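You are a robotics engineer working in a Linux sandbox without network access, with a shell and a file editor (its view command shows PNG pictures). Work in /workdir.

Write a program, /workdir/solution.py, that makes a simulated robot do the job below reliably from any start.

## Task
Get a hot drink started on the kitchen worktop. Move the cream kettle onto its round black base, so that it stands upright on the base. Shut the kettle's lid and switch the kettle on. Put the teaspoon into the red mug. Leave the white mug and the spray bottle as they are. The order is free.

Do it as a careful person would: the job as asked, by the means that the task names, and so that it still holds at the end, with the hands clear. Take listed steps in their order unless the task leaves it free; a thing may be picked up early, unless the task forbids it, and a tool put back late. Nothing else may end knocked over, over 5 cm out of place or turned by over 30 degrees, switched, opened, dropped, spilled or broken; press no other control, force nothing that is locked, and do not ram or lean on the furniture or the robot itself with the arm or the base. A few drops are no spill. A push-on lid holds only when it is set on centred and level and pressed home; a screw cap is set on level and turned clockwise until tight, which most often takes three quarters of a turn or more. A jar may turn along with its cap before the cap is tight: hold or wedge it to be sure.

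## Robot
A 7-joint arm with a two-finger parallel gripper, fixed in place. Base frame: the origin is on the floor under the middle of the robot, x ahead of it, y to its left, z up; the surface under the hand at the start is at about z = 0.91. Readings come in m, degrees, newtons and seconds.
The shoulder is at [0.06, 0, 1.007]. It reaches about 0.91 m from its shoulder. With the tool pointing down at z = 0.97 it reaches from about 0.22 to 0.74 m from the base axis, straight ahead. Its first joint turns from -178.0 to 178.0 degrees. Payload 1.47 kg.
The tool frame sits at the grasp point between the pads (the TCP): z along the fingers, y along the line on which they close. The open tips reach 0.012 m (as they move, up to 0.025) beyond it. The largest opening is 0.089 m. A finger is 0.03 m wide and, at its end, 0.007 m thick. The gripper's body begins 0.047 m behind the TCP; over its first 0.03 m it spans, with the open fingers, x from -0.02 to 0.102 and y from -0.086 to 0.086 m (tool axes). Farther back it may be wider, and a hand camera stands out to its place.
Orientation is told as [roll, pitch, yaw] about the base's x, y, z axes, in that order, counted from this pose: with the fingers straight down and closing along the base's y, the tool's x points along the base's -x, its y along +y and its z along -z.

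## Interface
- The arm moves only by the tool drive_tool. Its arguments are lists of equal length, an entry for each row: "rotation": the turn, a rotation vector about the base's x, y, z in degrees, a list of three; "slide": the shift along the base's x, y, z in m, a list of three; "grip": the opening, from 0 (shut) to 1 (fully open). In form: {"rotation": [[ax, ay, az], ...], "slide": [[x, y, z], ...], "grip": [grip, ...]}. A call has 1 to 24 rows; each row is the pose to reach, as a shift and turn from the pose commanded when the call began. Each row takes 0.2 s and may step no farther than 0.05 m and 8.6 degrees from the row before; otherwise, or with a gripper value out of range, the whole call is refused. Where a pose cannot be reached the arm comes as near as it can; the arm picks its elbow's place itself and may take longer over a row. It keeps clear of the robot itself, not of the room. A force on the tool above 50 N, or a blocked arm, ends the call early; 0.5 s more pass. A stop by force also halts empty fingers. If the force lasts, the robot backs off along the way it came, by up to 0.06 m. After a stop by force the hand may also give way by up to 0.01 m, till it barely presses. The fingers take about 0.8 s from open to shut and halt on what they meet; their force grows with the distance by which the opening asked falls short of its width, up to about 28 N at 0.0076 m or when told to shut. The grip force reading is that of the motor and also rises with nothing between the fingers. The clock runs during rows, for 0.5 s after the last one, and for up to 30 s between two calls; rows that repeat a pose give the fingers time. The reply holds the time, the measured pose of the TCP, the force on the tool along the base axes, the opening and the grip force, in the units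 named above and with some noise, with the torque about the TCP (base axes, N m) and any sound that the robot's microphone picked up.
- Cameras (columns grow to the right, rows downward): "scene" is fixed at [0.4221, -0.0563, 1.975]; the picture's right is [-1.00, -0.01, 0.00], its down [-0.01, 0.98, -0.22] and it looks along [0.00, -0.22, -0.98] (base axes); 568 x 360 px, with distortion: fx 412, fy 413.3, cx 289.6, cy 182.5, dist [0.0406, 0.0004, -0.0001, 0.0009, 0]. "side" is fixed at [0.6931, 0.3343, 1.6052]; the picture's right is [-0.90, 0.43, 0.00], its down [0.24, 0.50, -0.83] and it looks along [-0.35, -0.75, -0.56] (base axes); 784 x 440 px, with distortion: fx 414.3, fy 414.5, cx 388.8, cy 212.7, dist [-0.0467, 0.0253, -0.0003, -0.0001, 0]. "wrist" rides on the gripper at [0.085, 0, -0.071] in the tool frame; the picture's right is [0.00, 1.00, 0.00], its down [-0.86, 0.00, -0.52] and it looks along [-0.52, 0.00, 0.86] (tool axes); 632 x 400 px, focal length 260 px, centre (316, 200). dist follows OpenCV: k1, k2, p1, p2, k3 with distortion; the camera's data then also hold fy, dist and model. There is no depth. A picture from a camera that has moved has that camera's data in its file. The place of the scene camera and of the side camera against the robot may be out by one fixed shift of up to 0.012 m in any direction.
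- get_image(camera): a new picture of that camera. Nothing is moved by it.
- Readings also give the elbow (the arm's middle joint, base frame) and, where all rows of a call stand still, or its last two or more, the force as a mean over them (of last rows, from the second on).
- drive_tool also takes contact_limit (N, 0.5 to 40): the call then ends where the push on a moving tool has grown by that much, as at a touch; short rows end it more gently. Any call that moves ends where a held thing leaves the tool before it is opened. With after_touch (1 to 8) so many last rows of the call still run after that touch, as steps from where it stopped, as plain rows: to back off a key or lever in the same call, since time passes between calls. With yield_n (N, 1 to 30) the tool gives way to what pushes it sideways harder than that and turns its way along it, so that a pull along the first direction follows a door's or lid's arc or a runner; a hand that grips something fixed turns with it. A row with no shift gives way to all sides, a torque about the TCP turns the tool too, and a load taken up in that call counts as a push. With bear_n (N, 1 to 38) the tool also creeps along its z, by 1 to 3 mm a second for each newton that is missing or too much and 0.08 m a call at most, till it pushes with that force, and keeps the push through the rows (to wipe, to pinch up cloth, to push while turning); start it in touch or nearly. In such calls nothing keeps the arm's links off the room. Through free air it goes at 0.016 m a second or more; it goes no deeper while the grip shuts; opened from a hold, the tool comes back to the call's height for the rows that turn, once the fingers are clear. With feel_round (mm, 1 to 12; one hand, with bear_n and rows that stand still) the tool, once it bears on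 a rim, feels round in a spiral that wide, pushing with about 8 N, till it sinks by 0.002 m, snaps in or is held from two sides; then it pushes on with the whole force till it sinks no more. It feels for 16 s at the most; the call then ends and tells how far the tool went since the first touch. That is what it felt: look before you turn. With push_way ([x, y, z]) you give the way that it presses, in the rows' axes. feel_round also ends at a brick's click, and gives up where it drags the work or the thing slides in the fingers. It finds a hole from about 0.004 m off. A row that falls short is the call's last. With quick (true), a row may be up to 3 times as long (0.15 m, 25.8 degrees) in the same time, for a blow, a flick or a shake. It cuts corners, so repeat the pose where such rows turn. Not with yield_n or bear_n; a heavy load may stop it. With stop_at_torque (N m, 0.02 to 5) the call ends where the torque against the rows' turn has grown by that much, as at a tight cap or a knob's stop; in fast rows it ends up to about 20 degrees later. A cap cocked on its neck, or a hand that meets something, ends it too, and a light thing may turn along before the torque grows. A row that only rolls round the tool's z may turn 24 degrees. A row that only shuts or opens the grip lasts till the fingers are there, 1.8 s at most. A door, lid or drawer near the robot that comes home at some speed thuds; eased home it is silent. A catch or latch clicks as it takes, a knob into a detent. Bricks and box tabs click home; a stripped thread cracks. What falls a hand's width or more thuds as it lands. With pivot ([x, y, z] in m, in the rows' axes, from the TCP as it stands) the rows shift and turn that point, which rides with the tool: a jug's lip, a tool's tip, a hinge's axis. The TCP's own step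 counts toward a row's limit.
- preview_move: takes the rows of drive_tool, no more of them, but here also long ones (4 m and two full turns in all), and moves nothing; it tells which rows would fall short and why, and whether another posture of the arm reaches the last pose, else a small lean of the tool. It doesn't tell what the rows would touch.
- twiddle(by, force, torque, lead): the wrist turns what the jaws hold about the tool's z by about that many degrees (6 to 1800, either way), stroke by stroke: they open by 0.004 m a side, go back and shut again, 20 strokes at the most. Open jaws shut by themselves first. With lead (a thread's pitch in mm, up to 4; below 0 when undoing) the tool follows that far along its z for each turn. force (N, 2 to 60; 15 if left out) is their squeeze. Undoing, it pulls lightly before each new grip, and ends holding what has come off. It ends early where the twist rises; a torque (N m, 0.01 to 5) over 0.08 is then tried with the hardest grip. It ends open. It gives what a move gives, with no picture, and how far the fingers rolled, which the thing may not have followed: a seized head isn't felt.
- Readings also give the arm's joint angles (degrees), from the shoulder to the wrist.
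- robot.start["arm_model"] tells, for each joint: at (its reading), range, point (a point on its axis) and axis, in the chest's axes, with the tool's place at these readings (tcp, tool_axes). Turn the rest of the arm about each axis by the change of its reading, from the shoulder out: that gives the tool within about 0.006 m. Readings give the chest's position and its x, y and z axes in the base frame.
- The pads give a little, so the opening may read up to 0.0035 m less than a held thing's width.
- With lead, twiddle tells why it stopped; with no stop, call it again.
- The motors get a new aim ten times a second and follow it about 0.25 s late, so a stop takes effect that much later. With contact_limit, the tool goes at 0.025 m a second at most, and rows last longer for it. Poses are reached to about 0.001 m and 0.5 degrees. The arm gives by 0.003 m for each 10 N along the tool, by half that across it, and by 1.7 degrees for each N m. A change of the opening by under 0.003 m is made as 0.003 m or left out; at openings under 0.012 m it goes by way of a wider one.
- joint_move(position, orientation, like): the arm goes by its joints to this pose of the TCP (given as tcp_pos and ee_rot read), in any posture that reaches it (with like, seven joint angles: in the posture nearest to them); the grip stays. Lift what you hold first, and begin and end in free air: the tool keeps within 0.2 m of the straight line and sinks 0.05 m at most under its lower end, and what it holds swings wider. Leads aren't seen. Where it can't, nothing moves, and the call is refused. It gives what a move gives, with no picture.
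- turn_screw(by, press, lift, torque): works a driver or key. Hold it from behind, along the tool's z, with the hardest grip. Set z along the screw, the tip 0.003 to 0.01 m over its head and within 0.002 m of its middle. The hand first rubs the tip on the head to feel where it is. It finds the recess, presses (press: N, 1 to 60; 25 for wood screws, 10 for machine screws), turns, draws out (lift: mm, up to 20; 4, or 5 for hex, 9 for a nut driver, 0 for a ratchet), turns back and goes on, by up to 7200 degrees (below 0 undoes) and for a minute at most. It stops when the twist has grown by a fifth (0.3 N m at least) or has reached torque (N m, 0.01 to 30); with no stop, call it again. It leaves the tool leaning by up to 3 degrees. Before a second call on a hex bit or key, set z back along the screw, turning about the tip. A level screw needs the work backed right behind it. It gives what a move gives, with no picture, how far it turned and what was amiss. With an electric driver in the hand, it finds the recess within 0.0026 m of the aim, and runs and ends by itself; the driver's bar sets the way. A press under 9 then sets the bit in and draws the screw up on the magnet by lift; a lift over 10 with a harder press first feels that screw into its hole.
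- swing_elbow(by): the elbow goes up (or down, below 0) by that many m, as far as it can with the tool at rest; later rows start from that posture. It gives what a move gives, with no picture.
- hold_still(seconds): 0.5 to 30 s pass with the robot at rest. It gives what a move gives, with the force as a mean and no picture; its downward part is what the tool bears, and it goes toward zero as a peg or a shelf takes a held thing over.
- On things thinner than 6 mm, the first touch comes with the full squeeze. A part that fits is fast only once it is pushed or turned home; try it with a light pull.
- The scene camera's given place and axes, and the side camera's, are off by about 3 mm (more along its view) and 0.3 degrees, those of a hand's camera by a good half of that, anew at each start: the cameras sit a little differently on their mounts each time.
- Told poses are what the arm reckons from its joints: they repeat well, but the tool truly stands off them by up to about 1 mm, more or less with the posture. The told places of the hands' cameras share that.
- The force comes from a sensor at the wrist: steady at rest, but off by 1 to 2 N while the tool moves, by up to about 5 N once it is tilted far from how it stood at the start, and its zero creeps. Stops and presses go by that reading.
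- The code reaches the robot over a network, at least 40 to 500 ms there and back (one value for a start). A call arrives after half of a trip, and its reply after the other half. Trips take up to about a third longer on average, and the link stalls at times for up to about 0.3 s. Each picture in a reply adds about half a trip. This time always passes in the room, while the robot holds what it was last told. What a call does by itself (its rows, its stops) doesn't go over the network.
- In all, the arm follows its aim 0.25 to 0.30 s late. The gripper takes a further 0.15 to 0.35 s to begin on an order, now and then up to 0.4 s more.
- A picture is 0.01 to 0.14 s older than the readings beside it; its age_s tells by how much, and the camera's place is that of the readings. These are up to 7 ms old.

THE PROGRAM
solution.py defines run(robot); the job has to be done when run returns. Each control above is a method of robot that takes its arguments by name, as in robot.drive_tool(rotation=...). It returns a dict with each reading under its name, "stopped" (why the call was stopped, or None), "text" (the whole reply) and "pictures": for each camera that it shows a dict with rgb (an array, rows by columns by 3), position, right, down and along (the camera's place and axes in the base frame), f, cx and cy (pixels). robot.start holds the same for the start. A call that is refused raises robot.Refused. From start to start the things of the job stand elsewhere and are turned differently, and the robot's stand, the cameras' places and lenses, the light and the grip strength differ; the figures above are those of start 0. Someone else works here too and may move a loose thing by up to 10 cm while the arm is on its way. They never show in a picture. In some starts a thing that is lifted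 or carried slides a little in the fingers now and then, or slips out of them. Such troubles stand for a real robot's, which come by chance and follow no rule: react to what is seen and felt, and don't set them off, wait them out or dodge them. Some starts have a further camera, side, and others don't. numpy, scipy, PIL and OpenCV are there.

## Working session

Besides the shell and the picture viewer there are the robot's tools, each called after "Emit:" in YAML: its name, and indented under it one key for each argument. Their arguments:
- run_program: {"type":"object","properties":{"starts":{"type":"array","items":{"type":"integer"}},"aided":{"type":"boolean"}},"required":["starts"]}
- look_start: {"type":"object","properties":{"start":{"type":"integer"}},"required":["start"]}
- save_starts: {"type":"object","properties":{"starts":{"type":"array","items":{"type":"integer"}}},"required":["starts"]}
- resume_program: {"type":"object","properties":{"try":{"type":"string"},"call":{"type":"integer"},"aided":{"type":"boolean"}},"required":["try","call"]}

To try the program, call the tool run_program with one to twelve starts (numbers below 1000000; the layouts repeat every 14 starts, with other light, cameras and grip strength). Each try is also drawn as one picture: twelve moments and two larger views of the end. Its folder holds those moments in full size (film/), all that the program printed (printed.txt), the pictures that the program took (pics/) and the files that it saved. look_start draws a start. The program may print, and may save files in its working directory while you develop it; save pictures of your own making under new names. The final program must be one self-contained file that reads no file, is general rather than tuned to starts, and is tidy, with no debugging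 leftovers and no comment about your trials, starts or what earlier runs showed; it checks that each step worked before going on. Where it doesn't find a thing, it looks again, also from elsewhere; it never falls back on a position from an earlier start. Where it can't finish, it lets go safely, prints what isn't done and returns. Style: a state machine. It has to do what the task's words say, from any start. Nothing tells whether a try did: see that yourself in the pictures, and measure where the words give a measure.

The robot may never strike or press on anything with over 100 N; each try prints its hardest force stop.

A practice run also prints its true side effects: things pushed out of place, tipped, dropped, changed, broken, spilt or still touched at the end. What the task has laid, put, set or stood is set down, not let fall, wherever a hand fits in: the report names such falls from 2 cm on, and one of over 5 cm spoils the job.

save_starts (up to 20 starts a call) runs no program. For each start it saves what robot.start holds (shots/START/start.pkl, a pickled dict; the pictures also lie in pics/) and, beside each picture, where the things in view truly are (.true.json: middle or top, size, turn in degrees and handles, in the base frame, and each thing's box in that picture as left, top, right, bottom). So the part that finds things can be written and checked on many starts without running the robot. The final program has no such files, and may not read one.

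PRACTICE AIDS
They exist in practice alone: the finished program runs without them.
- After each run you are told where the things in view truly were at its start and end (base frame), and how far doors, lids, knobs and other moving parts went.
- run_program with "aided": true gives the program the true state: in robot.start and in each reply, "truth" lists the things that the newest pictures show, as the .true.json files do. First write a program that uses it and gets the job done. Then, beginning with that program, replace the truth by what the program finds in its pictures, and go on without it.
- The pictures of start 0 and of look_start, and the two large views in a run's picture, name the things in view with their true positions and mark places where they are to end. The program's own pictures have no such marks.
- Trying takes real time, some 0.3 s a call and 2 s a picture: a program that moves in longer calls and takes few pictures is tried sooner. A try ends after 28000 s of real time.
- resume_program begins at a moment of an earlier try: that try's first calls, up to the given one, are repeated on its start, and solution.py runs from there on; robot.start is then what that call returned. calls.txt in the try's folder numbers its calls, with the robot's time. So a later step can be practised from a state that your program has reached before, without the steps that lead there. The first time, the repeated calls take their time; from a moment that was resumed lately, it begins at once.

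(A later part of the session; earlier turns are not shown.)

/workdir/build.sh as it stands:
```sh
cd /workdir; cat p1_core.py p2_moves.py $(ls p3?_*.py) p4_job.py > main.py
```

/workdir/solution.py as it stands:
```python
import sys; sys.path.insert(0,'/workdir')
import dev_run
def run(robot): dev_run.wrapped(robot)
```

Emit:
run_program:
  starts: [26,39,124,134]
  aided: true

```text
start 26: the program ran to its end; ended at 366 s after 206 calls; force stops 0; side effects: none; picture: runs/042_start26/film.png
truly, at the start (base frame, m): kettle middle [0.671, -0.484, 1.008], turned -119.0 degrees; kettle base top [0.427, -0.631, 0.927], turned -16.0 degrees; kettle lid middle [0.661, -0.503, 1.166], turned to 81.3 degrees (shut 0.0, open 82.0); kettle switch middle [0.575, -0.459, 0.932], turned to 0.0 degrees (shut 0.0, open 14.0); teaspoon middle [0.552, 0.055, 0.917], turned -176.0 degrees; mug middle [0.706, -0.102, 0.957], turned 9.0 degrees; tea bag middle [0.39, -0.135, 0.915]
truly, at the end (base frame, m): kettle middle [0.391, -0.638, 1.024], turned -169.0 degrees; kettle lid middle [0.419, -0.633, 1.125], turned to -0.0 degrees (shut 0.0, open 82.0); kettle switch middle [0.35, -0.549, 0.939], turned to 14.0 degrees (shut 0.0, open 14.0); teaspoon middle [0.708, -0.111, 0.98], turned 165.0 degrees; mug middle [0.706, -0.102, 0.957], turned 9.0 degrees; kettle base middle [0.426, -0.631, 0.921], turned -16.0 degrees; top drawer middle [0.423, -0.322, 0.787], slid to 0.0 (shut 0.0, open 0.475); microwave door middle [-0.046, -0.694, 0.993], turned to 0.0 degrees (shut 0.0, open 100.0); tea bag middle [0.39, -0.135, 0.915]; second socket switch middle [0.682, -0.561, 1.167], turned to 7.0 degrees (shut -7.0, open 7.0)
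truly, parts that move: kettle lid turns from 0 (shut) to 82 (open) degrees: 81.3 at the start, -0 to 81.3 on the way, -0 at the end; kettle switch turns from 0 (shut) to 14 (open) degrees: 0 at the start, 0 to 14 on the way, 14 at the end; spray bottle trigger turns from 0 (shut) to 20 (open) degrees: -0 at the start, -0 to -0 on the way, -0 at the end; second socket switch turns from -7 (shut) to 7 (open) degrees: 7 at the start, 7 to 7 on the way, 7 at the end; socket switch turns from -7 (shut) to 7 (open) degrees: -6.9 at the start, -6.9 to -6.9 on the way, -6.9 at the end; top drawer slides from 0 (shut) to 475 (open) mm: 0 at the start, 0 to 0 on the way, 0 at the end; tap spout turns from 0 (shut) to 60 (open) degrees: 0 at the start, 0 to 0 on the way, 0 at the end; tap lever turns from 0 (shut) to 40 (open) degrees: 0 at the start, 0 to 0 on the way, 0 at the end
layout 12 cams 3
#72 carry kettle:   the kettle has slid in the fingers
end t364 calls 206 troubles 0 seat 3.1

start 39: the program ran to its end; ended at 257 s after 143 calls; force stops 0; side effects: none; picture: runs/042_start39/film.png
truly, at the start (base frame, m): kettle middle [0.235, -0.82, 1.008], turned -167.0 degrees; kettle base top [0.077, -0.548, 0.927], turned -169.0 degrees; kettle lid middle [0.214, -0.826, 1.166], turned to 81.9 degrees (shut 0.0, open 82.0); kettle switch middle [0.19, -0.732, 0.932], turned to -0.0 degrees (shut 0.0, open 14.0); teaspoon middle [0.596, -0.342, 0.917], turned 78.0 degrees; mug middle [0.626, -0.576, 0.957], turned 155.0 degrees; microwave door middle [-0.324, -0.458, 0.993], turned to 0.0 degrees (shut 0.0, open 100.0)
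truly, at the end (base frame, m): kettle middle [0.046, -0.544, 1.024], turned 169.0 degrees; kettle base top [0.077, -0.548, 0.927], turned -169.0 degrees; kettle lid middle [0.073, -0.55, 1.125], turned to -0.0 degrees (shut 0.0, open 82.0); kettle switch middle [0.042, -0.445, 0.939], turned to 14.0 degrees (shut 0.0, open 14.0); teaspoon middle [0.653, -0.602, 0.98], turned 121.0 degrees; mug middle [0.626, -0.576, 0.957], turned 155.0 degrees; kettle base middle [0.077, -0.548, 0.921], turned -169.0 degrees; tea bag middle [0.38, -0.371, 0.915]; top drawer middle [0.271, -0.527, 0.787], slid to 0.0 (shut 0.0, open 0.475); mug middle [0.47, -0.48, 0.957], turned -140.0 degrees
truly, parts that move: kettle lid turns from 0 (shut) to 82 (open) degrees: 81.9 at the start, -0 to 81.9 on the way, -0 at the end; kettle switch turns from 0 (shut) to 14 (open) degrees: -0 at the start, -0 to 14 on the way, 14 at the end; microwave door turns from 0 (shut) to 100 (open) degrees: 0 at the start, 0 to 0 on the way, 0 at the end; second socket switch turns from -7 (shut) to 7 (open) degrees: 7 at the start, 7 to 7 on the way, 7 at the end; socket switch turns from -7 (shut) to 7 (open) degrees: -7 at the start, -7 to -7 on the way, -7 at the end; top drawer slides from 0 (shut) to 475 (open) mm: 0 at the start, 0 to 0 on the way, 0 at the end; spray bottle trigger turns from 0 (shut) to 20 (open) degrees: -0 at the start, -0 to -0 on the way, -0 at the end; tap spout turns from 0 (shut) to 60 (open) degrees: 0 at the start, 0 to 0 on the way, 0 at the end
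layout 11 cams 2
end t256 calls 143 troubles 0 seat 1.7

start 124: the program ran to its end; ended at 209 s after 148 calls; force stops 0; side effects: none; picture: runs/042_start124/film.png
truly, at the start (base frame, m): kettle middle [0.671, -0.484, 1.008], turned -119.0 degrees; kettle base top [0.427, -0.631, 0.927], turned -16.0 degrees; kettle lid middle [0.661, -0.503, 1.166], turned to 81.3 degrees (shut 0.0, open 82.0); kettle switch middle [0.575, -0.459, 0.932], turned to 0.0 degrees (shut 0.0, open 14.0); teaspoon middle [0.552, 0.055, 0.917], turned -176.0 degrees; mug middle [0.706, -0.102, 0.957], turned 9.0 degrees; tea bag middle [0.39, -0.135, 0.915]; mug middle [0.53, -0.148, 0.957], turned -95.0 degrees
truly, at the end (base frame, m): kettle middle [0.398, -0.645, 1.024], turned -157.0 degrees; kettle base top [0.426, -0.631, 0.927], turned -16.0 degrees; kettle lid middle [0.424, -0.635, 1.125], turned to -0.0 degrees (shut 0.0, open 82.0); kettle switch middle [0.34, -0.566, 0.939], turned to 14.0 degrees (shut 0.0, open 14.0); teaspoon middle [0.708, -0.11, 0.98], turned 165.0 degrees; mug middle [0.706, -0.102, 0.957], turned 9.0 degrees; kettle base middle [0.426, -0.631, 0.921], turned -16.0 degrees; microwave door middle [-0.046, -0.694, 0.993], turned to 0.0 degrees (shut 0.0, open 100.0); second socket switch middle [0.682, -0.561, 1.167], turned to 7.0 degrees (shut -7.0, open 7.0); top drawer middle [0.423, -0.322, 0.787], slid to 0.0 (shut 0.0, open 0.475); socket switch middle [0.703, -0.54, 1.167], turned to -6.9 degrees (shut -7.0, open 7.0); tea bag middle [0.39, -0.135, 0.915]
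truly, parts that move: kettle lid turns from 0 (shut) to 82 (open) degrees: 81.3 at the start, -0 to 81.3 on the way, -0 at the end; kettle switch turns from 0 (shut) to 14 (open) degrees: 0 at the start, 0 to 14 on the way, 14 at the end; spray bottle trigger turns from 0 (shut) to 20 (open) degrees: -0 at the start, -0 to -0 on the way, -0 at the end; socket switch turns from -7 (shut) to 7 (open) degrees: -6.9 at the start, -6.9 to -6.9 on the way, -6.9 at the end; second socket switch turns from -7 (shut) to 7 (open) degrees: 7 at the start, 7 to 7 on the way, 7 at the end; top drawer slides from 0 (shut) to 475 (open) mm: 0 at the start, 0 to 0 on the way, 0 at the end; microwave door turns from 0 (shut) to 100 (open) degrees: 0 at the start, 0 to 0 on the way, 0 at the end; tap spout turns from 0 (shut) to 60 (open) degrees: 0 at the start, 0 to 0 on the way, 0 at the end
layout 12 cams 2
end t209 calls 148 troubles 0 seat 3.8

start 134: the program ran to its end; ended at 321 s after 181 calls; force stops 0; side effects: none; picture: runs/042_start134/film.png
truly, at the start (base frame, m): kettle middle [0.508, -0.411, 1.008], turned -135.0 degrees; kettle base top [0.332, -0.59, 0.927], turned 42.0 degrees; kettle lid middle [0.493, -0.427, 1.166], turned to 81.9 degrees (shut 0.0, open 82.0); kettle switch middle [0.423, -0.36, 0.932], turned to -0.0 degrees (shut 0.0, open 14.0); teaspoon middle [0.494, 0.026, 0.917], turned -105.0 degrees; mug middle [0.669, -0.221, 0.957], turned 75.0 degrees; mug middle [0.46, -0.219, 0.957], turned -95.0 degrees; tea bag middle [0.319, -0.205, 0.915]
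truly, at the end (base frame, m): kettle middle [0.311, -0.609, 1.024], turned -147.0 degrees; kettle lid middle [0.335, -0.594, 1.125], turned to -0.0 degrees (shut 0.0, open 82.0); kettle switch middle [0.24, -0.541, 0.939], turned to 14.0 degrees (shut 0.0, open 14.0); teaspoon middle [0.686, -0.241, 0.981], turned -177.0 degrees; mug middle [0.669, -0.221, 0.957], turned 75.0 degrees; kettle base middle [0.333, -0.591, 0.921], turned 43.0 degrees; tea bag middle [0.319, -0.205, 0.915]; top drawer middle [0.352, -0.392, 0.787], slid to 0.0 (shut 0.0, open 0.475); mug middle [0.46, -0.219, 0.957], turned -95.0 degrees
truly, parts that move: kettle lid turns from 0 (shut) to 82 (open) degrees: 81.9 at the start, -0 to 81.9 on the way, -0 at the end; kettle switch turns from 0 (shut) to 14 (open) degrees: -0 at the start, -0 to 14 on the way, 14 at the end; spray bottle trigger turns from 0 (shut) to 20 (open) degrees: -0 at the start, -0 to -0 on the way, -0 at the end; socket switch turns from -7 (shut) to 7 (open) degrees: -7 at the start, -7 to -7 on the way, -7 at the end; second socket switch turns from -7 (shut) to 7 (open) degrees: 7 at the start, 7 to 7 on the way, 7 at the end; top drawer slides from 0 (shut) to 475 (open) mm: 0 at the start, 0 to 0 on the way, 0 at the end; second drawer slides from 0 (shut) to 475 (open) mm: 0 at the start, 0 to 0 on the way, 0 at the end; microwave door turns from 0 (shut) to 100 (open) degrees: 0 at the start, 0 to 0 on the way, 0 at the end
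layout 8 cams 3
#115 take spoon:   trouble: a move was stopped in row 6: the held thing left the tool
#115 recover:   the spoon slipped out
end t319 calls 181 troubles 1 seat 5.7
```

```bash
cd /workdir && cp main_run040.py solution.py; for s in 26 39 124 134; do echo == $s; sed -n '/carry kettle/,/inspect kettle/p' runs/042_start$s/log.txt | grep -v 'joint t' | sed -e 's/ p\[[^]]*\]//' -e 's/stopped in row \([0-9]*\):[^T]* T\[/STOP\1 T[/' | cut -c1-130 | head -62; done
```

```text
== 26
#61 carry kettle
   LOOK07  ba:2/ re:2/1 ke:2/-2~ bo:1/-4 wh:? te:? sp:2/0 lid+1 room 7
   #65 hold_ t117 F[2, 0, -16] w0.0253  
   #66 drive3 t120 F[2, 0, -15] w0.0253   T[1.28, 0.01, -0.99] K[0.669, -0.472]/0.948/2 l-0 s0
   #67 drive3 t122 F[2, 1, -15] w0.0253   T[1.31, 0.02, -0.97] K[0.651, -0.483]/0.948/2 l-0 s0
   #68 drive3 t124 F[2, 0, -15] w0.0240   T[1.25, 0.09, -0.96] K[0.639, -0.499]/0.945/5 l-0 s0
   LOOK08  ba:2/ re:2/1 ke:3/-1~ bo:2/-4 wh:? te:? sp:3/0 lid+1 room 8
   #72 hold_ t128 F[2, 0, -15] w0.0243  
#72   the kettle has slid in the fingers
#72 let go
   #73 drive24 t134 F[0, 1, -7] w0.0240   T[0.73, -0.31, -0.65] K[0.642, -0.5]/0.907/3 l-0 s0
   #74 drive24 t136 F[2, 1, -9] w0.0240 STOP4 T[0.92, -0.3, -0.67] K[0.643, -0.5]/0.905/3 l-0 s0
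   #75 drive3 t140 F[2, 0, -1] w0.0445   T[0.17, 0.02, 0.01] K[0.641, -0.5]/0.91/0 l-0 s0
   #76 drive7 t142 F[2, 0, -2] w0.0445   T[0.16, 0.01, 0.0] K[0.641, -0.5]/0.91/0 l-0 s0
#76 recover
#76 survey
   #77 drive3 t145 F[2, 0, -1] w0.0888   T[0.19, -0.0, 0.0] K[0.641, -0.5]/0.91/0 l-0 s0
   LOOK09  ba:2/ re:2/1 ke:1/-0 bo:? wh:? te:? sp:3/0 lid+1 room 7
   LOOK10  ba:2/ re:1/1 ke:1/-0 bo:? wh:? te:? sp:2/0 lid+1 room 7
#91 decide
#91 take spoon
   #92 drive3 t170 F[1, 1, -1] w0.0296   T[-0.25, 0.25, 0.0] K[0.641, -0.5]/0.91/0 l-0 s0
   LOOK11  ba:2/ re:1/1 ke:1/-0 bo:2/-3 wh:2/-2 te:? sp:2/0 lid+1 room 7
   #101 drive5 t185 F[0, 0, 1] w0.0296   T[-0.07, 0.07, -0.0] K[0.641, -0.5]/0.91/0 l-0 s0
   #102 drive5 t187 F[0, 0, 1] w0.0296   T[-0.09, 0.08, 0.0] K[0.641, -0.5]/0.91/0 l-0 s0
   #103 drive15 t190 F[-1, 0, 1] w0.0296 STOP10 T[-0.05, 0.1, 0.0] K[0.641, -0.5]/0.91/0 l-0 s0
   #104 drive3 t192 F[0, 1, 2] w0.0157   T[-0.02, 0.05, -0.01] K[0.641, -0.5]/0.91/0 l-0 s0
   #105 drive3 t194 F[0, 0, 1] w0.0080   T[-0.05, 0.05, 0.0] K[0.641, -0.5]/0.91/0 l-0 s0
   #106 drive8 t197 F[0, 0, 0] w0.0080   T[-0.07, 0.04, 0.01] K[0.641, -0.5]/0.91/0 l-0 s0
#106 put spoon
   LOOK12  ba:2/ re:1/1 ke:1/-0 bo:2/-3 wh:2/-2 te:? sp:-- lid+1 room 7
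   #115 drive15 t214 F[2, 0, -2] w0.0080   T[-0.12, 0.06, 0.01] K[0.641, -0.5]/0.91/0 l-0 s0 S[0.94, 1.075]/67
   #116 drive11 t218 F[2, 1, -2] w0.0080   T[-0.16, 0.03, 0.02] K[0.641, -0.5]/0.91/0 l-0 s0 S[0.919, 1.054]/67
   LOOK13  ba:2/ re:2/1 ke:1/0 bo:2/-3 wh:2/-2 te:? sp:-- lid+1 room 7
   #120 drive3 t224 F[2, 0, -2] w0.0163   T[-0.1, 0.07, 0.0] K[0.641, -0.5]/0.91/0 l-0 s0 S[0.913, 1.046]/66
   #121 drive4 t225 F[2, 0, -2] w0.0163   T[-0.13, 0.07, 0.01] K[0.641, -0.5]/0.91/0 l-0 s0 S[0.913, 1.046]/66
#121 inspect mug
   #122 drive3 t228 F[2, 1, -2] w0.0888   T[-0.15, 0.03, 0.0] K[0.641, -0.5]/0.91/0 l-0 s0 S[0.913, 1.046]/66
   LOOK14  ba:2/ re:1/1 ke:1/-0 bo:2/-3 wh:2/-2 te:? sp:-- lid+1 room 7
#127 decide
#127 lift kettle
   #128 drive3 t237 F[1, 0, -2] w0.0456   T[-0.04, 0.02, 0.0] K[0.641, -0.5]/0.91/0 l-0 s0 S[0.913, 1.046]/66
   LOOK15  ba:1/ re:1/1 ke:1/-0 bo:2/-3 wh:? te:? sp:-- lid+1 room 8
   #139 drive7 t258 F[1, 0, -2] w0.0456   T[-0.16, 0.11, 0.0] K[0.641, -0.5]/0.91/0 l-0 s0 S[0.913, 1.046]/66
   #140 drive1 t259 F[1, 1, -2] w0.0456   T[-0.15, 0.12, -0.02] K[0.641, -0.5]/0.91/0 l-0 s0 S[0.913, 1.046]/66
   #141 hold_ t261 F[1, 1, -2] w0.0456  
   #142 drive3 t263 F[2, 3, -1] w0.0339   T[-0.17, 0.14, -0.03] K[0.641, -0.501]/0.91/0 l-0 s0 S[0.913, 1.046]/66
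   #143 drive2 t264 F[2, 1, -4] w0.0336   T[-0.23, -0.0, -0.05] K[0.641, -0.501]/0.91/0 l-0 s0 S[0.913, 1.046]/66
   #144 drive3 t266 F[0, -1, -2] w0.0243   T[-1.1, -0.04, -0.82] K[0.638, -0.504]/0.909/1 l-0 s0 S[0.913, 1.046]/66
   #145 drive8 t270 F[1, 0, -16] w0.0248   T[-1.3, 0.03, -1.0] K[0.644, -0.506]/0.947/2 l-0 s0 S[0.913, 1.046]/66
#145 carry kettle
   LOOK16  ba:1/ re:1/1 ke:2/-1~ bo:3/-3 wh:? te:? sp:-- lid+1 room 8
   #149 hold_ t274 F[1, 0, -16] w0.0248  
   #150 drive3 t276 F[2, 0, -15] w0.0248   T[-1.32, -0.02, -0.99] K[0.627, -0.516]/0.947/2 l-0 s0 S[0.913, 1.046]/66
   #151 drive3 t278 F[1, 1, -15] w0.0248   T[-1.36, 0.0, -1.0] K[0.609, -0.527]/0.947/2 l-0 s0 S[0.913, 1.046]/66
   #152 drive3 t281 F[1, 0, -15] w0.0248   T[-1.25, 0.01, -0.99] K[0.589, -0.538]/0.947/2 l-0 s0 S[0.913, 1.046]/66
   #153 drive3 t283 F[2, 1, -15] w0.0248   T[-1.32, -0.02, -0.96] K[0.572, -0.548]/0.946/2 l-0 s0 S[0.913, 1.046]/66
   #154 drive3 t285 F[1, 1, -15] w0.0248   T[-1.31, 0.02, -0.98] K[0.553, -0.559]/0.947/2 l-0 s0 S[0.913, 1.046]/66
   #155 drive3 t287 F[1, 1, -15] w0.0248   T[-1.28, 0.02, -0.97] K[0.536, -0.569]/0.947/2 l-0 s0 S[0.913, 1.046]/66
   #156 drive3 t289 F[2, 1, -15] w0.0248   T[-1.35, 0.01, -0.97] K[0.518, -0.579]/0.947/2 l-0 s0 S[0.913, 1.046]/66
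   #157 drive3 t291 F[2, 1, -16] w0.0248   T[-1.34, 0.12, -0.95] K[0.499, -0.59]/0.947/2 l-0 s0 S[0.913, 1.046]/66
   LOOK17  ba:4/ re:1/1 ke:4/1~ bo:? wh:? te:? sp:-- lid+1 room 8
== 39
#50 carry kettle
   LOOK07  ba:2/ re:0/0 ke:2/-1~ bo:3/-1 wh:? te:? sp:1/-0 lid+1 room 2
   #53 hold_ t95 F[1, 0, -14] w0.0281  
   #54 drive3 t97 F[1, 0, -14] w0.0281   T[-1.07, 0.02, -1.09] K[0.249, -0.797]/0.948/1 l-0 s0
   #55 drive3 t100 F[0, 0, -14] w0.0281   T[-1.02, 0.02, -1.08] K[0.237, -0.779]/0.948/1 l-0 s0
   #56 drive3 t102 F[0, 0, -14] w0.0281   T[-1.02, 0.08, -1.08] K[0.224, -0.762]/0.948/1 l-0 s0
   #57 drive3 t104 F[0, 0, -14] w0.0281   T[-1.02, 0.01, -1.09] K[0.211, -0.744]/0.948/1 l-0 s0
   #58 drive3 t106 F[0, 0, -14] w0.0281   T[-0.99, 0.05, -1.06] K[0.199, -0.727]/0.949/1 l-0 s0
   #59 drive3 t108 F[0, 0, -14] w0.0281   T[-0.99, 0.04, -1.04] K[0.185, -0.708]/0.948/1 l-0 s0
   #60 drive3 t111 F[1, 0, -14] w0.0281   T[-1.0, -0.02, -1.07] K[0.174, -0.691]/0.948/1 l-0 s0
   #61 drive3 t113 F[1, 0, -14] w0.0281   T[-1.1, 0.03, -1.08] K[0.161, -0.673]/0.948/1 l-0 s0
   #62 drive3 t115 F[0, 0, -14] w0.0281   T[-1.01, 0.04, -1.07] K[0.15, -0.655]/0.948/1 l-0 s0
   #63 drive3 t117 F[0, 0, -14] w0.0281   T[-1.0, 0.03, -1.1] K[0.136, -0.636]/0.949/1 l-0 s0
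   LOOK08  ba:3/ re:0/0 ke:1/0~ bo:? wh:? te:? sp:1/-0 lid+1 room 2
   #66 hold_ t120 F[0, 0, -14] w0.0281  
   #67 drive3 t123 F[0, 0, -14] w0.0281   T[-1.03, -0.02, -1.09] K[0.127, -0.622]/0.949/1 l-0 s0
   #68 drive3 t125 F[0, 0, -14] w0.0281   T[-1.09, -0.0, -1.1] K[0.117, -0.609]/0.948/1 l-0 s0
   #69 drive3 t126 F[0, 0, -14] w0.0281   T[-1.0, 0.08, -1.07] K[0.105, -0.594]/0.948/1 l-0 s0
   #70 drive3 t128 F[0, 0, -14] w0.0281   T[-1.05, 0.1, -1.07] K[0.095, -0.579]/0.949/1 l-0 s0
   #71 drive3 t130 F[1, 0, -14] w0.0281   T[-1.05, 0.05, -1.08] K[0.086, -0.564]/0.949/1 l-0 s0
   #72 drive3 t132 F[1, 0, -14] w0.0281   T[-1.1, -0.0, -1.04] K[0.075, -0.549]/0.948/1 l-0 s0
   LOOK09  ba:3/ re:0/0 ke:2/0~ bo:? wh:? te:? sp:2/-0 lid+1 room 2
   #75 hold_ t135 F[1, 0, -14] w0.0281  
#75 set kettle down
   #76 drive2 t137 F[1, 0, -14] w0.0281   T[-1.04, 0.04, -1.05] K[0.076, -0.55]/0.941/1 l-0 s0
   #77 drive24 t141 F[0, 1, -11] w0.0276 STOP14 T[-0.96, 0.11, -1.03] K[0.077, -0.547]/0.923/2 l-0 s0
   LOOK10  ba:3/ re:0/0 ke:1/0~ bo:? wh:? te:? sp:2/-0 lid+1 room 2
   #80 drive3 t145 F[-1, 2, -1] w0.0448   T[0.11, 0.17, -0.12] K[0.077, -0.55]/0.926/0 l-0 s0
   #81 drive7 t148 F[0, 0, 0] w0.0452   T[-0.05, 0.07, -0.01] K[0.077, -0.55]/0.926/0 l-0 s0
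#81 inspect kettle
== 124
#56 carry kettle
   LOOK07  ba:2/ re:2/174~ ke:1/1~ bo:4/-3 wh:?~ te:?~ sp:3/0~ lid+1 room 1
   #59 hold_ t81 F[0, 0, -14] w0.0240  
   #60 drive1 t83 F[0, 0, -14] w0.0240   T[1.14, 0.03, -1.04] K[0.687, -0.46]/0.951/2 l-0 s0
   #61 drive3 t85 F[0, 0, -14] w0.0240   T[1.13, -0.0, -1.0] K[0.671, -0.471]/0.952/2 l-0 s0
   #62 drive3 t86 F[0, 0, -13] w0.0240   T[1.11, -0.02, -0.97] K[0.653, -0.483]/0.952/2 l-0 s0
   #63 drive3 t88 F[0, 0, -14] w0.0240   T[1.09, 0.06, -0.99] K[0.636, -0.494]/0.952/2 l-0 s0
   #64 drive3 t90 F[0, 0, -14] w0.0240   T[1.11, 0.09, -1.01] K[0.62, -0.505]/0.952/2 l-0 s0
   #65 drive3 t91 F[0, -1, -14] w0.0240   T[1.19, 0.01, -0.97] K[0.601, -0.519]/0.952/2 l-0 s0
   #66 drive3 t93 F[0, 0, -13] w0.0240   T[1.11, 0.02, -0.98] K[0.583, -0.531]/0.952/2 l-0 s0
   #67 drive3 t95 F[0, 0, -14] w0.0240   T[1.11, 0.03, -0.96] K[0.567, -0.54]/0.951/2 l-0 s0
   #68 drive3 t96 F[0, 0, -13] w0.0240   T[1.19, 0.01, -0.96] K[0.55, -0.552]/0.952/2 l-0 s0
   #69 drive3 t98 F[0, 0, -14] w0.0240   T[1.12, 0.03, -0.99] K[0.532, -0.564]/0.952/2 l-0 s0
   #70 drive3 t99 F[0, 1, -14] w0.0240   T[1.14, 0.07, -1.0] K[0.515, -0.575]/0.951/2 l-0 s0
   LOOK08  ba:2/ re:1/174 ke:3/0~ bo:? wh:?~ te:?~ sp:3/0~ lid+1 room 1
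   #73 hold_ t102 F[0, 0, -13] w0.0240  
   #74 drive2 t103 F[0, 1, -13] w0.0240   T[1.12, 0.05, -0.95] K[0.5, -0.584]/0.952/2 l-0 s0
   #75 drive2 t104 F[0, 0, -13] w0.0240   T[1.14, 0.0, -0.95] K[0.485, -0.595]/0.951/3 l-0 s0
   #76 drive2 t107 F[0, 0, -14] w0.0240   T[1.17, 0.05, -0.97] K[0.471, -0.604]/0.951/3 l-0 s0
   #77 drive2 t108 F[0, 0, -14] w0.0240   T[1.12, 0.02, -0.97] K[0.455, -0.613]/0.95/3 l-0 s0
   #78 drive2 t109 F[0, 0, -13] w0.0240   T[1.16, 0.03, -0.96] K[0.441, -0.622]/0.951/2 l-0 s0
   #79 drive2 t111 F[0, 0, -14] w0.0240   T[1.12, 0.05, -1.0] K[0.425, -0.63]/0.95/3 l-0 s0
   LOOK09  ba:1/~ re:1/174 ke:5/0~ bo:? wh:? te:?~ sp:3/0~ lid+1 room 1
   #82 hold_ t112 F[0, 0, -14] w0.0240  
#82 set kettle down
   #83 drive2 t114 F[0, 0, -14] w0.0240   T[1.18, 0.04, -0.96] K[0.426, -0.632]/0.942/3 l-0 s0
   #84 drive24 t118 F[0, 1, -8] w0.0237 STOP17 T[0.81, -0.05, -0.78] K[0.428, -0.633]/0.921/3 l-0 s0
   LOOK10  ba:1/~ re:1/174 ke:5/0~ bo:? wh:? te:?~ sp:3/0~ lid+1 room 1
   #87 drive3 t122 F[0, 0, 0] w0.0451   T[0.02, -0.02, -0.01] K[0.427, -0.633]/0.926/0 l-0 s0
   #88 drive7 t124 F[0, 0, 0] w0.0451   T[0.04, -0.01, -0.01] K[0.427, -0.633]/0.926/0 l-0 s0
#88 inspect kettle
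== 134
#60 carry kettle
   LOOK07  ba:2/ re:2/0 ke:8/0~ bo:2/-5 wh:1/-0 te:? sp:3/0 lid+1 room 1
   #64 hold_ t110 F[-1, 0, -14] w0.0305  
   #65 drive4 t112 F[-1, 0, -14] w0.0305   T[-0.92, -0.14, -0.9] K[0.536, -0.409]/0.95/5 l-0 s0
   #66 drive3 t114 F[-1, 0, -14] w0.0305   T[-0.93, -0.15, -0.89] K[0.52, -0.423]/0.95/5 l-0 s0
   #67 drive3 t116 F[0, 0, -14] w0.0305   T[-0.93, -0.17, -0.9] K[0.503, -0.439]/0.95/5 l-0 s0
   #68 drive3 t119 F[-1, 0, -14] w0.0305   T[-0.94, -0.11, -0.91] K[0.486, -0.454]/0.95/5 l-0 s0
   #69 drive3 t121 F[-1, 0, -14] w0.0305   T[-0.94, -0.13, -0.91] K[0.469, -0.469]/0.95/5 l-0 s0
   #70 drive3 t122 F[-1, 0, -14] w0.0305   T[-0.94, -0.15, -0.91] K[0.451, -0.485]/0.95/5 l-0 s0
   #71 drive3 t124 F[-1, 0, -14] w0.0305   T[-0.93, -0.13, -0.91] K[0.434, -0.5]/0.95/5 l-0 s0
   #72 drive3 t126 F[-1, 0, -14] w0.0305   T[-0.95, -0.13, -0.9] K[0.418, -0.516]/0.951/5 l-0 s0
   #73 drive3 t128 F[0, 0, -14] w0.0305   T[-0.96, -0.13, -0.88] K[0.4, -0.531]/0.95/5 l-0 s0
   LOOK08  ba:3/ re:2/-0 ke:8/-0~ bo:? wh:1/-0 te:? sp:3/0 lid+1 room 1
   #77 hold_ t133 F[-1, 0, -14] w0.0305  
   #78 drive2 t135 F[-1, 0, -14] w0.0305   T[-0.91, -0.1, -0.89] K[0.388, -0.541]/0.951/5 l-0 s0
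   #79 drive2 t136 F[-1, 0, -14] w0.0305   T[-0.95, -0.14, -0.89] K[0.378, -0.551]/0.95/5 l-0 s0
   #80 drive2 t138 F[-1, 0, -13] w0.0305   T[-0.92, -0.15, -0.88] K[0.367, -0.561]/0.951/5 l-0 s0
   #81 drive2 t139 F[-1, 0, -14] w0.0300   T[-0.94, -0.09, -0.88] K[0.356, -0.572]/0.952/5 l-0 s-0
   #82 drive2 t142 F[-1, 0, -14] w0.0300   T[-0.95, -0.13, -0.88] K[0.343, -0.583]/0.952/5 l-0 s0
   #83 drive2 t144 F[-1, 0, -14] w0.0300   T[-0.92, -0.1, -0.88] K[0.333, -0.592]/0.951/5 l-0 s-0
   LOOK09  ba:3/ re:2/-0 ke:9/0~ bo:? wh:? te:? sp:3/0 lid+1 room 2
   #87 hold_ t149 F[-1, 0, -14] w0.0300  
#87 set kettle down
   #88 drive2 t150 F[-1, 0, -14] w0.0300   T[-0.94, -0.1, -0.89] K[0.335, -0.59]/0.943/5 l-0 s0
   #89 drive24 t154 F[-2, 0, -10] w0.0269 STOP17 T[-0.8, -0.08, -0.82] K[0.34, -0.594]/0.923/2 l-0 s0
   LOOK10  ba:1/ re:2/-0 ke:2/0~ bo:? wh:? te:? sp:2/0 lid+1 room 1
   #93 drive3 t160 F[-1, 0, 0] w0.0451   T[0.12, 0.07, -0.0] K[0.338, -0.592]/0.926/0 l-0 s0
   #94 drive7 t163 F[-1, 0, 0] w0.0451   T[0.09, 0.07, 0.0] K[0.338, -0.592]/0.926/0 l-0 s0
#94 inspect kettle
```

```bash
cd /workdir && sh build.sh && cp main.py solution.py && cp main.py main_v4.py && diff main_run040.py solution.py; awk 'length>120' solution.py | wc -l; grep -n "open(\|pickle\|truth\|/workdir\|import " solution.py; grep -n "#" solution.py | grep -v -- '-----' | cut -c1-150; sed -n 1,30p solution.py
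```

```text
1304a1305
>         self.twist = axes.T @ reply["ft_torque"]
1355c1356
<         width, load = self.width, self.force[2]
---
>         width, twist = self.width, self.twist
1358c1359
<             count = steps_needed(begin, goal, 0.035, 14)
---
>             count = steps_needed(begin, goal, 0.025, 12)
1361c1362
<                 if abs(self.width - width) > 0.002 or abs(self.force[2] - load) > 4:
---
>                 if abs(self.width - width) > 0.0012 or np.linalg.norm(self.twist - twist) > 0.2:
0
7:import copy
8:import itertools
9:from collections import namedtuple
11:import cv2
12:import numpy as np
13:from scipy.ndimage import grey_closing
14:from scipy.spatial.transform import Rotation
126:# The room's frame is at the worktop's front right corner: x to the wall, y to the sink.
136:# Where tall things may stand that have not been found, and what does not block a view.
140:# The kettle's frame is in the middle of its foot, with x towards the handle.
154:# The teaspoon's frame is on the worktop under its middle, with x towards the bowl.
207:# Balls round each link, from the shoulder, with all joints at zero.
217:# The robot's own column, and its mast with the head: x, y, inner and outer radius, foot and top.
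352:# One stretch of a move. touch: what the pads may touch; near: what the hand may come close to;
353:# laden: whether the option's load rides along; rests: what that load may touch.
355:# One way of doing a move: a pose for the end of each leg, a cost, the load's balls in the tool's frame.
394:                # A load that begins close to something only has to get no closer.
654:        # Fingers that lean sideways need more height, which the handle has nearer the bowl.
748:# A shape is a list of convex pieces: (colour, points). Where two colours meet, the first one named here tells the edge.
841:# Points on a shape's edges, with the way out of the edge's first colour, the size of a pixel there, and their spacing.
986:# rough: how far the shape may be out; length: that of a usual outline; worth: as how many measurements this counts;
987:# bar: the agreement with a picture that speaks neither for nor against the thing;
988:# step and turns: how finely it is sought.
1002:# sight: how many whole outlines the views show between them; support: how much they speak for the fit.
1062:                # Neighbouring probes err together, so a whole outline counts as only so many measurements.
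1088:            # The lines and shadows at the worktop's borders can pass for a thing.
1404:# What a close look at a thing takes in: points in the thing's frame, and the camera's distances and elevations.
1414:# How a thing was taken: by which plan, the fingers' opening, the wrist's load without it, and the troubles up to then.
1678:            # A kettle that sags pushes the fingers apart. Its foot has to clear the base's rim all the same.
"""Put the teaspoon into the red mug, move the kettle onto its base, shut its lid, switch it on.

A state machine (class Job) does the steps. Things are found by fitting simple shape models to the
pictures. Every move is chosen from many candidates, each simulated with a model of the arm and room.
Units are metres and degrees; poses are 4 x 4 matrices in the robot's base frame.
"""
import copy
import itertools
from collections import namedtuple

import cv2
import numpy as np
from scipy.ndimage import grey_closing
from scipy.spatial.transform import Rotation

X, Y, Z = np.eye(3)
TOP = 0.91
FULL_OPENING = 0.0888


class Trouble(Exception):
    """A step did not go as expected."""


# ---------------------------------------------------------------- geometry

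def unit(v):
    return v / np.linalg.norm(v, axis=-1, keepdims=True)
```

Emit:
run_program:
  starts: [140,141,142,143,144,145,146]

```text
start 140: the program ran to its end; ended at 378 s after 207 calls; force stops 0; side effects: none; picture: runs/043_start140/film.png
truly, at the start (base frame, m): kettle middle [0.495, -0.493, 1.008], turned 148.0 degrees; kettle base top [0.298, -0.63, 0.927], turned -66.0 degrees; kettle lid middle [0.476, -0.482, 1.166], turned to 81.9 degrees (shut 0.0, open 82.0); kettle switch middle [0.526, -0.399, 0.932], turned to -0.0 degrees (shut 0.0, open 14.0); teaspoon middle [0.376, -0.107, 0.917], turned -165.0 degrees; mug middle [0.596, -0.154, 0.957], turned -47.0 degrees; tea bag middle [0.284, -0.241, 0.915]; mug middle [0.424, -0.255, 0.957], turned -95.0 degrees
truly, at the end (base frame, m): kettle middle [0.276, -0.614, 1.024], turned 128.0 degrees; kettle lid middle [0.293, -0.636, 1.125], turned to -0.0 degrees (shut 0.0, open 82.0); kettle switch middle [0.337, -0.536, 0.939], turned to 14.0 degrees (shut 0.0, open 14.0); teaspoon middle [0.605, -0.141, 0.981], turned 180.0 degrees; mug middle [0.596, -0.154, 0.957], turned -46.0 degrees; mug middle [0.424, -0.255, 0.957], turned -95.0 degrees; kettle base middle [0.297, -0.633, 0.921], turned -66.0 degrees; tea bag middle [0.284, -0.241, 0.915]; socket switch middle [0.596, -0.646, 1.167], turned to -7.0 degrees (shut -7.0, open 7.0); second socket switch middle [0.575, -0.667, 1.167], turned to 7.0 degrees (shut -7.0, open 7.0); spray bottle middle [0.679, -0.396, 1.045], turned -135.0 degrees; top drawer middle [0.317, -0.428, 0.787], slid to 0.0 (shut 0.0, open 0.475); spray bottle trigger middle [0.705, -0.37, 1.135], turned to -0.0 degrees (shut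 0.0, open 20.0)
truly, parts that move: kettle lid turns from 0 (shut) to 82 (open) degrees: 81.9 at the start, -0 to 81.9 on the way, -0 at the end; kettle switch turns from 0 (shut) to 14 (open) degrees: -0 at the start, -0 to 14 on the way, 14 at the end; spray bottle trigger turns from 0 (shut) to 20 (open) degrees: -0 at the start, -0 to -0 on the way, -0 at the end; socket switch turns from -7 (shut) to 7 (open) degrees: -7 at the start, -7 to -7 on the way, -7 at the end; second socket switch turns from -7 (shut) to 7 (open) degrees: 7 at the start, 7 to 7 on the way, 7 at the end; top drawer slides from 0 (shut) to 475 (open) mm: 0 at the start, 0 to 0 on the way, 0 at the end; second drawer slides from 0 (shut) to 475 (open) mm: 0 at the start, 0 to 0 on the way, 0 at the end; tap spout turns from 0 (shut) to 60 (open) degrees: 0 at the start, 0 to 0 on the way, 0 at the end
find room
survey
decide
tip lid
press lid
decide
lift kettle
carry kettle
  trouble: a move was stopped in row 3: the force on the tool changed by as much as was asked
recover
carry kettle
set kettle down
inspect kettle
decide
take spoon
  trouble: the fingers missed the spoon
recover
survey
decide
take spoon
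drag spoon
decide
take spoon
put spoon
inspect mug
decide
press switch
inspect switch
decide
finish

start 141: the program ran to its end; ended at 263 s after 170 calls; force stops 0; side effects: none; picture: runs/043_start141/film.png
truly, at the start (base frame, m): kettle middle [0.631, -0.515, 1.008], turned -128.0 degrees; kettle base top [0.279, -0.492, 0.927], turned -59.0 degrees; kettle lid middle [0.618, -0.532, 1.166], turned to 81.9 degrees (shut 0.0, open 82.0); kettle switch middle [0.54, -0.474, 0.932], turned to -0.0 degrees (shut 0.0, open 14.0); teaspoon middle [0.561, 0.031, 0.917], turned 59.0 degrees; mug middle [0.667, -0.225, 0.957], turned 174.0 degrees; tea bag middle [0.354, -0.17, 0.915]; mug middle [0.495, -0.184, 0.957], turned -95.0 degrees
truly, at the end (base frame, m): kettle middle [0.261, -0.519, 1.024], turned -126.0 degrees; kettle lid middle [0.278, -0.496, 1.125], turned to -0.0 degrees (shut 0.0, open 82.0); kettle switch middle [0.17, -0.481, 0.939], turned to 14.0 degrees (shut 0.0, open 14.0); teaspoon middle [0.685, -0.249, 0.981], turned 90.0 degrees; mug middle [0.667, -0.225, 0.957], turned 174.0 degrees; kettle base middle [0.279, -0.492, 0.921], turned -59.0 degrees; microwave door middle [-0.082, -0.73, 0.993], turned to 0.0 degrees (shut 0.0, open 100.0); tea bag middle [0.354, -0.17, 0.915]
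truly, parts that move: kettle lid turns from 0 (shut) to 82 (open) degrees: 81.9 at the start, -0 to 81.9 on the way, -0 at the end; kettle switch turns from 0 (shut) to 14 (open) degrees: -0 at the start, -0 to 14 on the way, 14 at the end; spray bottle trigger turns from 0 (shut) to 20 (open) degrees: -0 at the start, -0 to -0 on the way, -0 at the end; socket switch turns from -7 (shut) to 7 (open) degrees: -7 at the start, -7 to -7 on the way, -7 at the end; top drawer slides from 0 (shut) to 475 (open) mm: 0 at the start, 0 to 0 on the way, 0 at the end; second socket switch turns from -7 (shut) to 7 (open) degrees: 7 at the start, 7 to 7 on the way, 7 at the end; microwave door turns from 0 (shut) to 100 (open) degrees: 0 at the start, 0 to 0 on the way, 0 at the end; tap spout turns from 0 (shut) to 60 (open) degrees: 0 at the start, 0 to 0 on the way, 0 at the end
find room
survey
decide
tip lid
press lid
decide
lift kettle
carry kettle
set kettle down
inspect kettle
decide
take spoon
put spoon
inspect mug
decide
press switch
inspect switch
decide
finish

start 142: the program ran to its end; ended at 276 s after 177 calls; force stops 0; side effects: none; picture: runs/043_start142/film.png
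truly, at the start (base frame, m): kettle middle [0.598, -0.056, 1.008], turned 5.0 degrees; kettle base top [0.643, -0.263, 0.927], turned -169.0 degrees; kettle lid middle [0.62, -0.054, 1.166], turned to 81.9 degrees (shut 0.0, open 82.0); kettle switch middle [0.631, -0.15, 0.932], turned to -0.0 degrees (shut 0.0, open 14.0); teaspoon middle [0.41, 0.289, 0.917], turned 179.0 degrees; mug middle [0.657, 0.275, 0.957], turned -110.0 degrees; tea bag middle [0.371, 0.08, 0.915]; mug middle [0.48, 0.17, 0.957], turned -50.0 degrees
truly, at the end (base frame, m): kettle middle [0.64, -0.23, 1.024], turned 96.0 degrees; kettle lid middle [0.642, -0.258, 1.125], turned to -0.0 degrees (shut 0.0, open 82.0); kettle switch middle [0.732, -0.196, 0.939], turned to 14.0 degrees (shut 0.0, open 14.0); teaspoon middle [0.682, 0.302, 0.981], turned -151.0 degrees; mug middle [0.657, 0.275, 0.957], turned -110.0 degrees; kettle base middle [0.643, -0.263, 0.921], turned -169.0 degrees; mug middle [0.48, 0.17, 0.957], turned -50.0 degrees; spray bottle middle [0.76, 0.25, 1.045], turned -90.0 degrees; top drawer middle [0.527, -0.029, 0.787], slid to 0.0 (shut 0.0, open 0.475); spray bottle trigger middle [0.76, 0.287, 1.135], turned to -0.0 degrees (shut 0.0, open 20.0); tea bag middle [0.371, 0.08, 0.915]
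truly, parts that move: kettle lid turns from 0 (shut) to 82 (open) degrees: 81.9 at the start, -0 to 81.9 on the way, -0 at the end; kettle switch turns from 0 (shut) to 14 (open) degrees: -0 at the start, -0 to 14 on the way, 14 at the end; spray bottle trigger turns from 0 (shut) to 20 (open) degrees: -0 at the start, -0 to -0 on the way, -0 at the end; tap spout turns from 0 (shut) to 60 (open) degrees: 0 at the start, 0 to 0 on the way, 0 at the end; tap lever turns from 0 (shut) to 40 (open) degrees: 0 at the start, 0 to 0 on the way, 0 at the end; socket switch turns from -7 (shut) to 7 (open) degrees: -7 at the start, -7 to -7 on the way, -7 at the end; second socket switch turns from -7 (shut) to 7 (open) degrees: 7 at the start, 7 to 7 on the way, 7 at the end; top drawer slides from 0 (shut) to 475 (open) mm: 0 at the start, 0 to 0 on the way, 0 at the end
find room
survey
decide
tip lid
press lid
decide
lift kettle
carry kettle
set kettle down
inspect kettle
decide
take spoon
put spoon
inspect mug
decide
press switch
inspect switch
decide
finish

start 143: the program ran to its end; ended at 276 s after 167 calls; force stops 0; side effects: none; picture: runs/043_start143/film.png
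truly, at the start (base frame, m): kettle middle [0.566, -0.491, 1.008], turned -141.0 degrees; kettle base top [0.208, -0.574, 0.927], turned -15.0 degrees; kettle lid middle [0.549, -0.505, 1.166], turned to 81.9 degrees (shut 0.0, open 82.0); kettle switch middle [0.487, -0.431, 0.932], turned to -0.0 degrees (shut 0.0, open 14.0); teaspoon middle [0.598, -0.144, 0.917], turned -5.0 degrees; mug middle [0.531, 0.024, 0.957], turned 138.0 degrees; mug middle [0.46, -0.219, 0.957], turned -95.0 degrees
truly, at the end (base frame, m): kettle middle [0.176, -0.577, 1.024], turned 175.0 degrees; kettle lid middle [0.204, -0.58, 1.125], turned to -0.0 degrees (shut 0.0, open 82.0); kettle switch middle [0.16, -0.48, 0.939], turned to 14.0 degrees (shut 0.0, open 14.0); teaspoon middle [0.551, -0.011, 0.982], turned 106.0 degrees; mug middle [0.531, 0.024, 0.957], turned 138.0 degrees; kettle base middle [0.208, -0.575, 0.921], turned -14.0 degrees; tea bag middle [0.319, -0.205, 0.915]; mug middle [0.46, -0.219, 0.957], turned -95.0 degrees; top drawer middle [0.352, -0.393, 0.787], slid to 0.0 (shut 0.0, open 0.475)
truly, parts that move: kettle lid turns from 0 (shut) to 82 (open) degrees: 81.9 at the start, -0 to 81.9 on the way, -0 at the end; kettle switch turns from 0 (shut) to 14 (open) degrees: -0 at the start, -0 to 14 on the way, 14 at the end; spray bottle trigger turns from 0 (shut) to 20 (open) degrees: -0 at the start, -0 to -0 on the way, -0 at the end; socket switch turns from -7 (shut) to 7 (open) degrees: -7 at the start, -7 to -7 on the way, -7 at the end; second socket switch turns from -7 (shut) to 7 (open) degrees: 7 at the start, 7 to 7 on the way, 7 at the end; top drawer slides from 0 (shut) to 475 (open) mm: 0 at the start, 0 to 0 on the way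, 0 at the end; microwave door turns from 0 (shut) to 100 (open) degrees: 0 at the start, 0 to 0 on the way, 0 at the end; second drawer slides from 0 (shut) to 475 (open) mm: 0 at the start, 0 to 0 on the way, 0 at the end
find room
survey
decide
tip lid
press lid
decide
lift kettle
carry kettle
set kettle down
inspect kettle
decide
take spoon
put spoon
inspect mug
decide
press switch
inspect switch
decide
finish

start 144: the program ran to its end; ended at 214 s after 157 calls; force stops 0; side effects: none; picture: runs/043_start144/film.png
truly, at the start (base frame, m): kettle middle [0.647, -0.044, 1.008], turned 101.0 degrees; kettle base top [0.391, -0.188, 0.927], turned 123.0 degrees; kettle lid middle [0.643, -0.023, 1.166], turned to 81.9 degrees (shut 0.0, open 82.0); kettle switch middle [0.738, -0.003, 0.932], turned to -0.0 degrees (shut 0.0, open 14.0); teaspoon middle [0.311, 0.226, 0.917], turned 87.0 degrees; mug middle [0.402, 0.368, 0.957], turned -3.0 degrees; mug middle [0.48, 0.17, 0.957], turned -50.0 degrees; tea bag middle [0.371, 0.08, 0.915]
truly, at the end (base frame, m): kettle middle [0.421, -0.174, 1.024], turned 26.0 degrees; kettle lid middle [0.396, -0.186, 1.125], turned to -0.0 degrees (shut 0.0, open 82.0); kettle switch middle [0.484, -0.25, 0.939], turned to 14.0 degrees (shut 0.0, open 14.0); teaspoon middle [0.406, 0.367, 0.981], turned -179.0 degrees; mug middle [0.402, 0.368, 0.957], turned -3.0 degrees; kettle base middle [0.391, -0.188, 0.921], turned 123.0 degrees; top drawer middle [0.527, -0.029, 0.787], slid to 0.0 (shut 0.0, open 0.475); tea bag middle [0.371, 0.08, 0.915]; second socket switch middle [0.879, -0.015, 1.167], turned to 7.0 degrees (shut -7.0, open 7.0); mug middle [0.48, 0.17, 0.957],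 turned -50.0 degrees
truly, parts that move: kettle lid turns from 0 (shut) to 82 (open) degrees: 81.9 at the start, -0 to 81.9 on the way, -0 at the end; kettle switch turns from 0 (shut) to 14 (open) degrees: -0 at the start, -0 to 14 on the way, 14 at the end; spray bottle trigger turns from 0 (shut) to 20 (open) degrees: -0 at the start, -0 to -0 on the way, -0 at the end; socket switch turns from -7 (shut) to 7 (open) degrees: -7 at the start, -7 to -7 on the way, -7 at the end; second socket switch turns from -7 (shut) to 7 (open) degrees: 7 at the start, 7 to 7 on the way, 7 at the end; top drawer slides from 0 (shut) to 475 (open) mm: 0 at the start, 0 to 0 on the way, 0 at the end; second drawer slides from 0 (shut) to 475 (open) mm: 0 at the start, 0 to 0 on the way, 0 at the end; microwave door turns from 0 (shut) to 100 (open) degrees: 0 at the start, 0 to 0 on the way, 0 at the end
find room
survey
decide
tip lid
press lid
decide
lift kettle
carry kettle
set kettle down
inspect kettle
decide
take spoon
put spoon
inspect mug
decide
press switch
inspect switch
decide
finish

start 145: the program ran to its end; ended at 214 s after 156 calls; force stops 0; side effects: none; picture: runs/043_start145/film.png
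truly, at the start (base frame, m): kettle middle [0.508, -0.482, 1.008], turned -135.0 degrees; kettle base top [0.334, -0.665, 0.927], turned -5.0 degrees; kettle lid middle [0.493, -0.498, 1.166], turned to 81.9 degrees (shut 0.0, open 82.0); kettle switch middle [0.423, -0.431, 0.932], turned to -0.0 degrees (shut 0.0, open 14.0); teaspoon middle [0.489, -0.061, 0.917], turned -92.0 degrees; mug middle [0.383, -0.177, 0.957], turned 46.0 degrees; tea bag middle [0.319, -0.276, 0.915]; mug middle [0.46, -0.29, 0.957], turned -95.0 degrees
truly, at the end (base frame, m): kettle middle [0.314, -0.69, 1.024], turned -137.0 degrees; kettle lid middle [0.335, -0.672, 1.125], turned to -0.0 degrees (shut 0.0, open 82.0); kettle switch middle [0.232, -0.636, 0.939], turned to 14.0 degrees (shut 0.0, open 14.0); teaspoon middle [0.385, -0.175, 0.98], turned -135.0 degrees; mug middle [0.383, -0.177, 0.957], turned 46.0 degrees; kettle base middle [0.334, -0.665, 0.921], turned -5.0 degrees; top drawer middle [0.352, -0.463, 0.787], slid to 0.0 (shut 0.0, open 0.475); tea bag middle [0.319, -0.276, 0.915]; microwave door middle [-0.117, -0.836, 0.993], turned to 0.0 degrees (shut 0.0, open 100.0); mug middle [0.46, -0.29, 0.957], turned -95.0 degrees
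truly, parts that move: kettle lid turns from 0 (shut) to 82 (open) degrees: 81.9 at the start, -0 to 81.9 on the way, -0 at the end; kettle switch turns from 0 (shut) to 14 (open) degrees: -0 at the start, -0 to 14 on the way, 14 at the end; spray bottle trigger turns from 0 (shut) to 20 (open) degrees: -0 at the start, -0 to -0 on the way, -0 at the end; socket switch turns from -7 (shut) to 7 (open) degrees: -7 at the start, -7 to -7 on the way, -7 at the end; second socket switch turns from -7 (shut) to 7 (open) degrees: 7 at the start, 7 to 7 on the way, 7 at the end; top drawer slides from 0 (shut) to 475 (open) mm: 0 at the start, 0 to 0 on the way, 0 at the end; second drawer slides from 0 (shut) to 475 (open) mm: 0 at the start, 0 to 0 on the way, 0 at the end; microwave door turns from 0 (shut) to 100 (open) degrees: 0 at the start, 0 to 0 on the way, 0 at the end
find room
survey
decide
tip lid
press lid
decide
lift kettle
carry kettle
set kettle down
inspect kettle
decide
take spoon
put spoon
inspect mug
decide
press switch
inspect switch
decide
finish

start 146: the program ran to its end; ended at 301 s after 198 calls; force stops 0; side effects: none; picture: runs/043_start146/film.png
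truly, at the start (base frame, m): kettle middle [0.707, -0.037, 1.008], turned 177.0 degrees; kettle base top [0.383, -0.115, 0.927], turned 156.0 degrees; kettle lid middle [0.685, -0.037, 1.166], turned to 81.9 degrees (shut 0.0, open 82.0); kettle switch middle [0.688, 0.061, 0.932], turned to -0.0 degrees (shut 0.0, open 14.0); teaspoon middle [0.373, 0.146, 0.917], turned 100.0 degrees; mug middle [0.517, 0.274, 0.957], turned 120.0 degrees; kettle base middle [0.383, -0.115, 0.921], turned 156.0 degrees; tea bag middle [0.371, 0.03, 0.915]
truly, at the end (base frame, m): kettle middle [0.362, -0.099, 1.024], turned 145.0 degrees; kettle lid middle [0.385, -0.115, 1.125], turned to -0.0 degrees (shut 0.0, open 82.0); kettle switch middle [0.397, -0.007, 0.939], turned to 14.0 degrees (shut 0.0, open 14.0); teaspoon middle [0.545, 0.249, 0.981], turned 147.0 degrees; mug middle [0.517, 0.274, 0.957], turned 120.0 degrees; mug middle [0.48, 0.12, 0.957], turned -50.0 degrees; tea bag middle [0.371, 0.03, 0.915]; kettle base middle [0.383, -0.115, 0.921], turned 156.0 degrees; spray bottle trigger middle [0.76, 0.237, 1.135], turned to -0.0 degrees (shut 0.0, open 20.0); spray bottle middle [0.76, 0.2, 1.045], turned -90.0 degrees
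truly, parts that move: kettle lid turns from 0 (shut) to 82 (open) degrees: 81.9 at the start, -0 to 81.9 on the way, -0 at the end; kettle switch turns from 0 (shut) to 14 (open) degrees: -0 at the start, -0 to 14 on the way, 14 at the end; spray bottle trigger turns from 0 (shut) to 20 (open) degrees: -0 at the start, -0 to -0 on the way, -0 at the end; socket switch turns from -7 (shut) to 7 (open) degrees: -7 at the start, -7 to -7 on the way, -7 at the end; second socket switch turns from -7 (shut) to 7 (open) degrees: 7 at the start, 7 to 7 on the way, 7 at the end; tap spout turns from 0 (shut) to 60 (open) degrees: 0 at the start, 0 to 0 on the way, 0 at the end; top drawer slides from 0 (shut) to 475 (open) mm: 0 at the start, 0 to 0 on the way, 0 at the end; tap lever turns from 0 (shut) to 40 (open) degrees: 0 at the start, 0 to 0 on the way, 0 at the end
find room
survey
decide
tip lid
press lid
decide
lift kettle
carry kettle
set kettle down
inspect kettle
decide
take spoon
  trouble: the fingers missed the spoon
recover
survey
decide
take spoon
put spoon
inspect mug
decide
press switch
inspect switch
decide
finish
```

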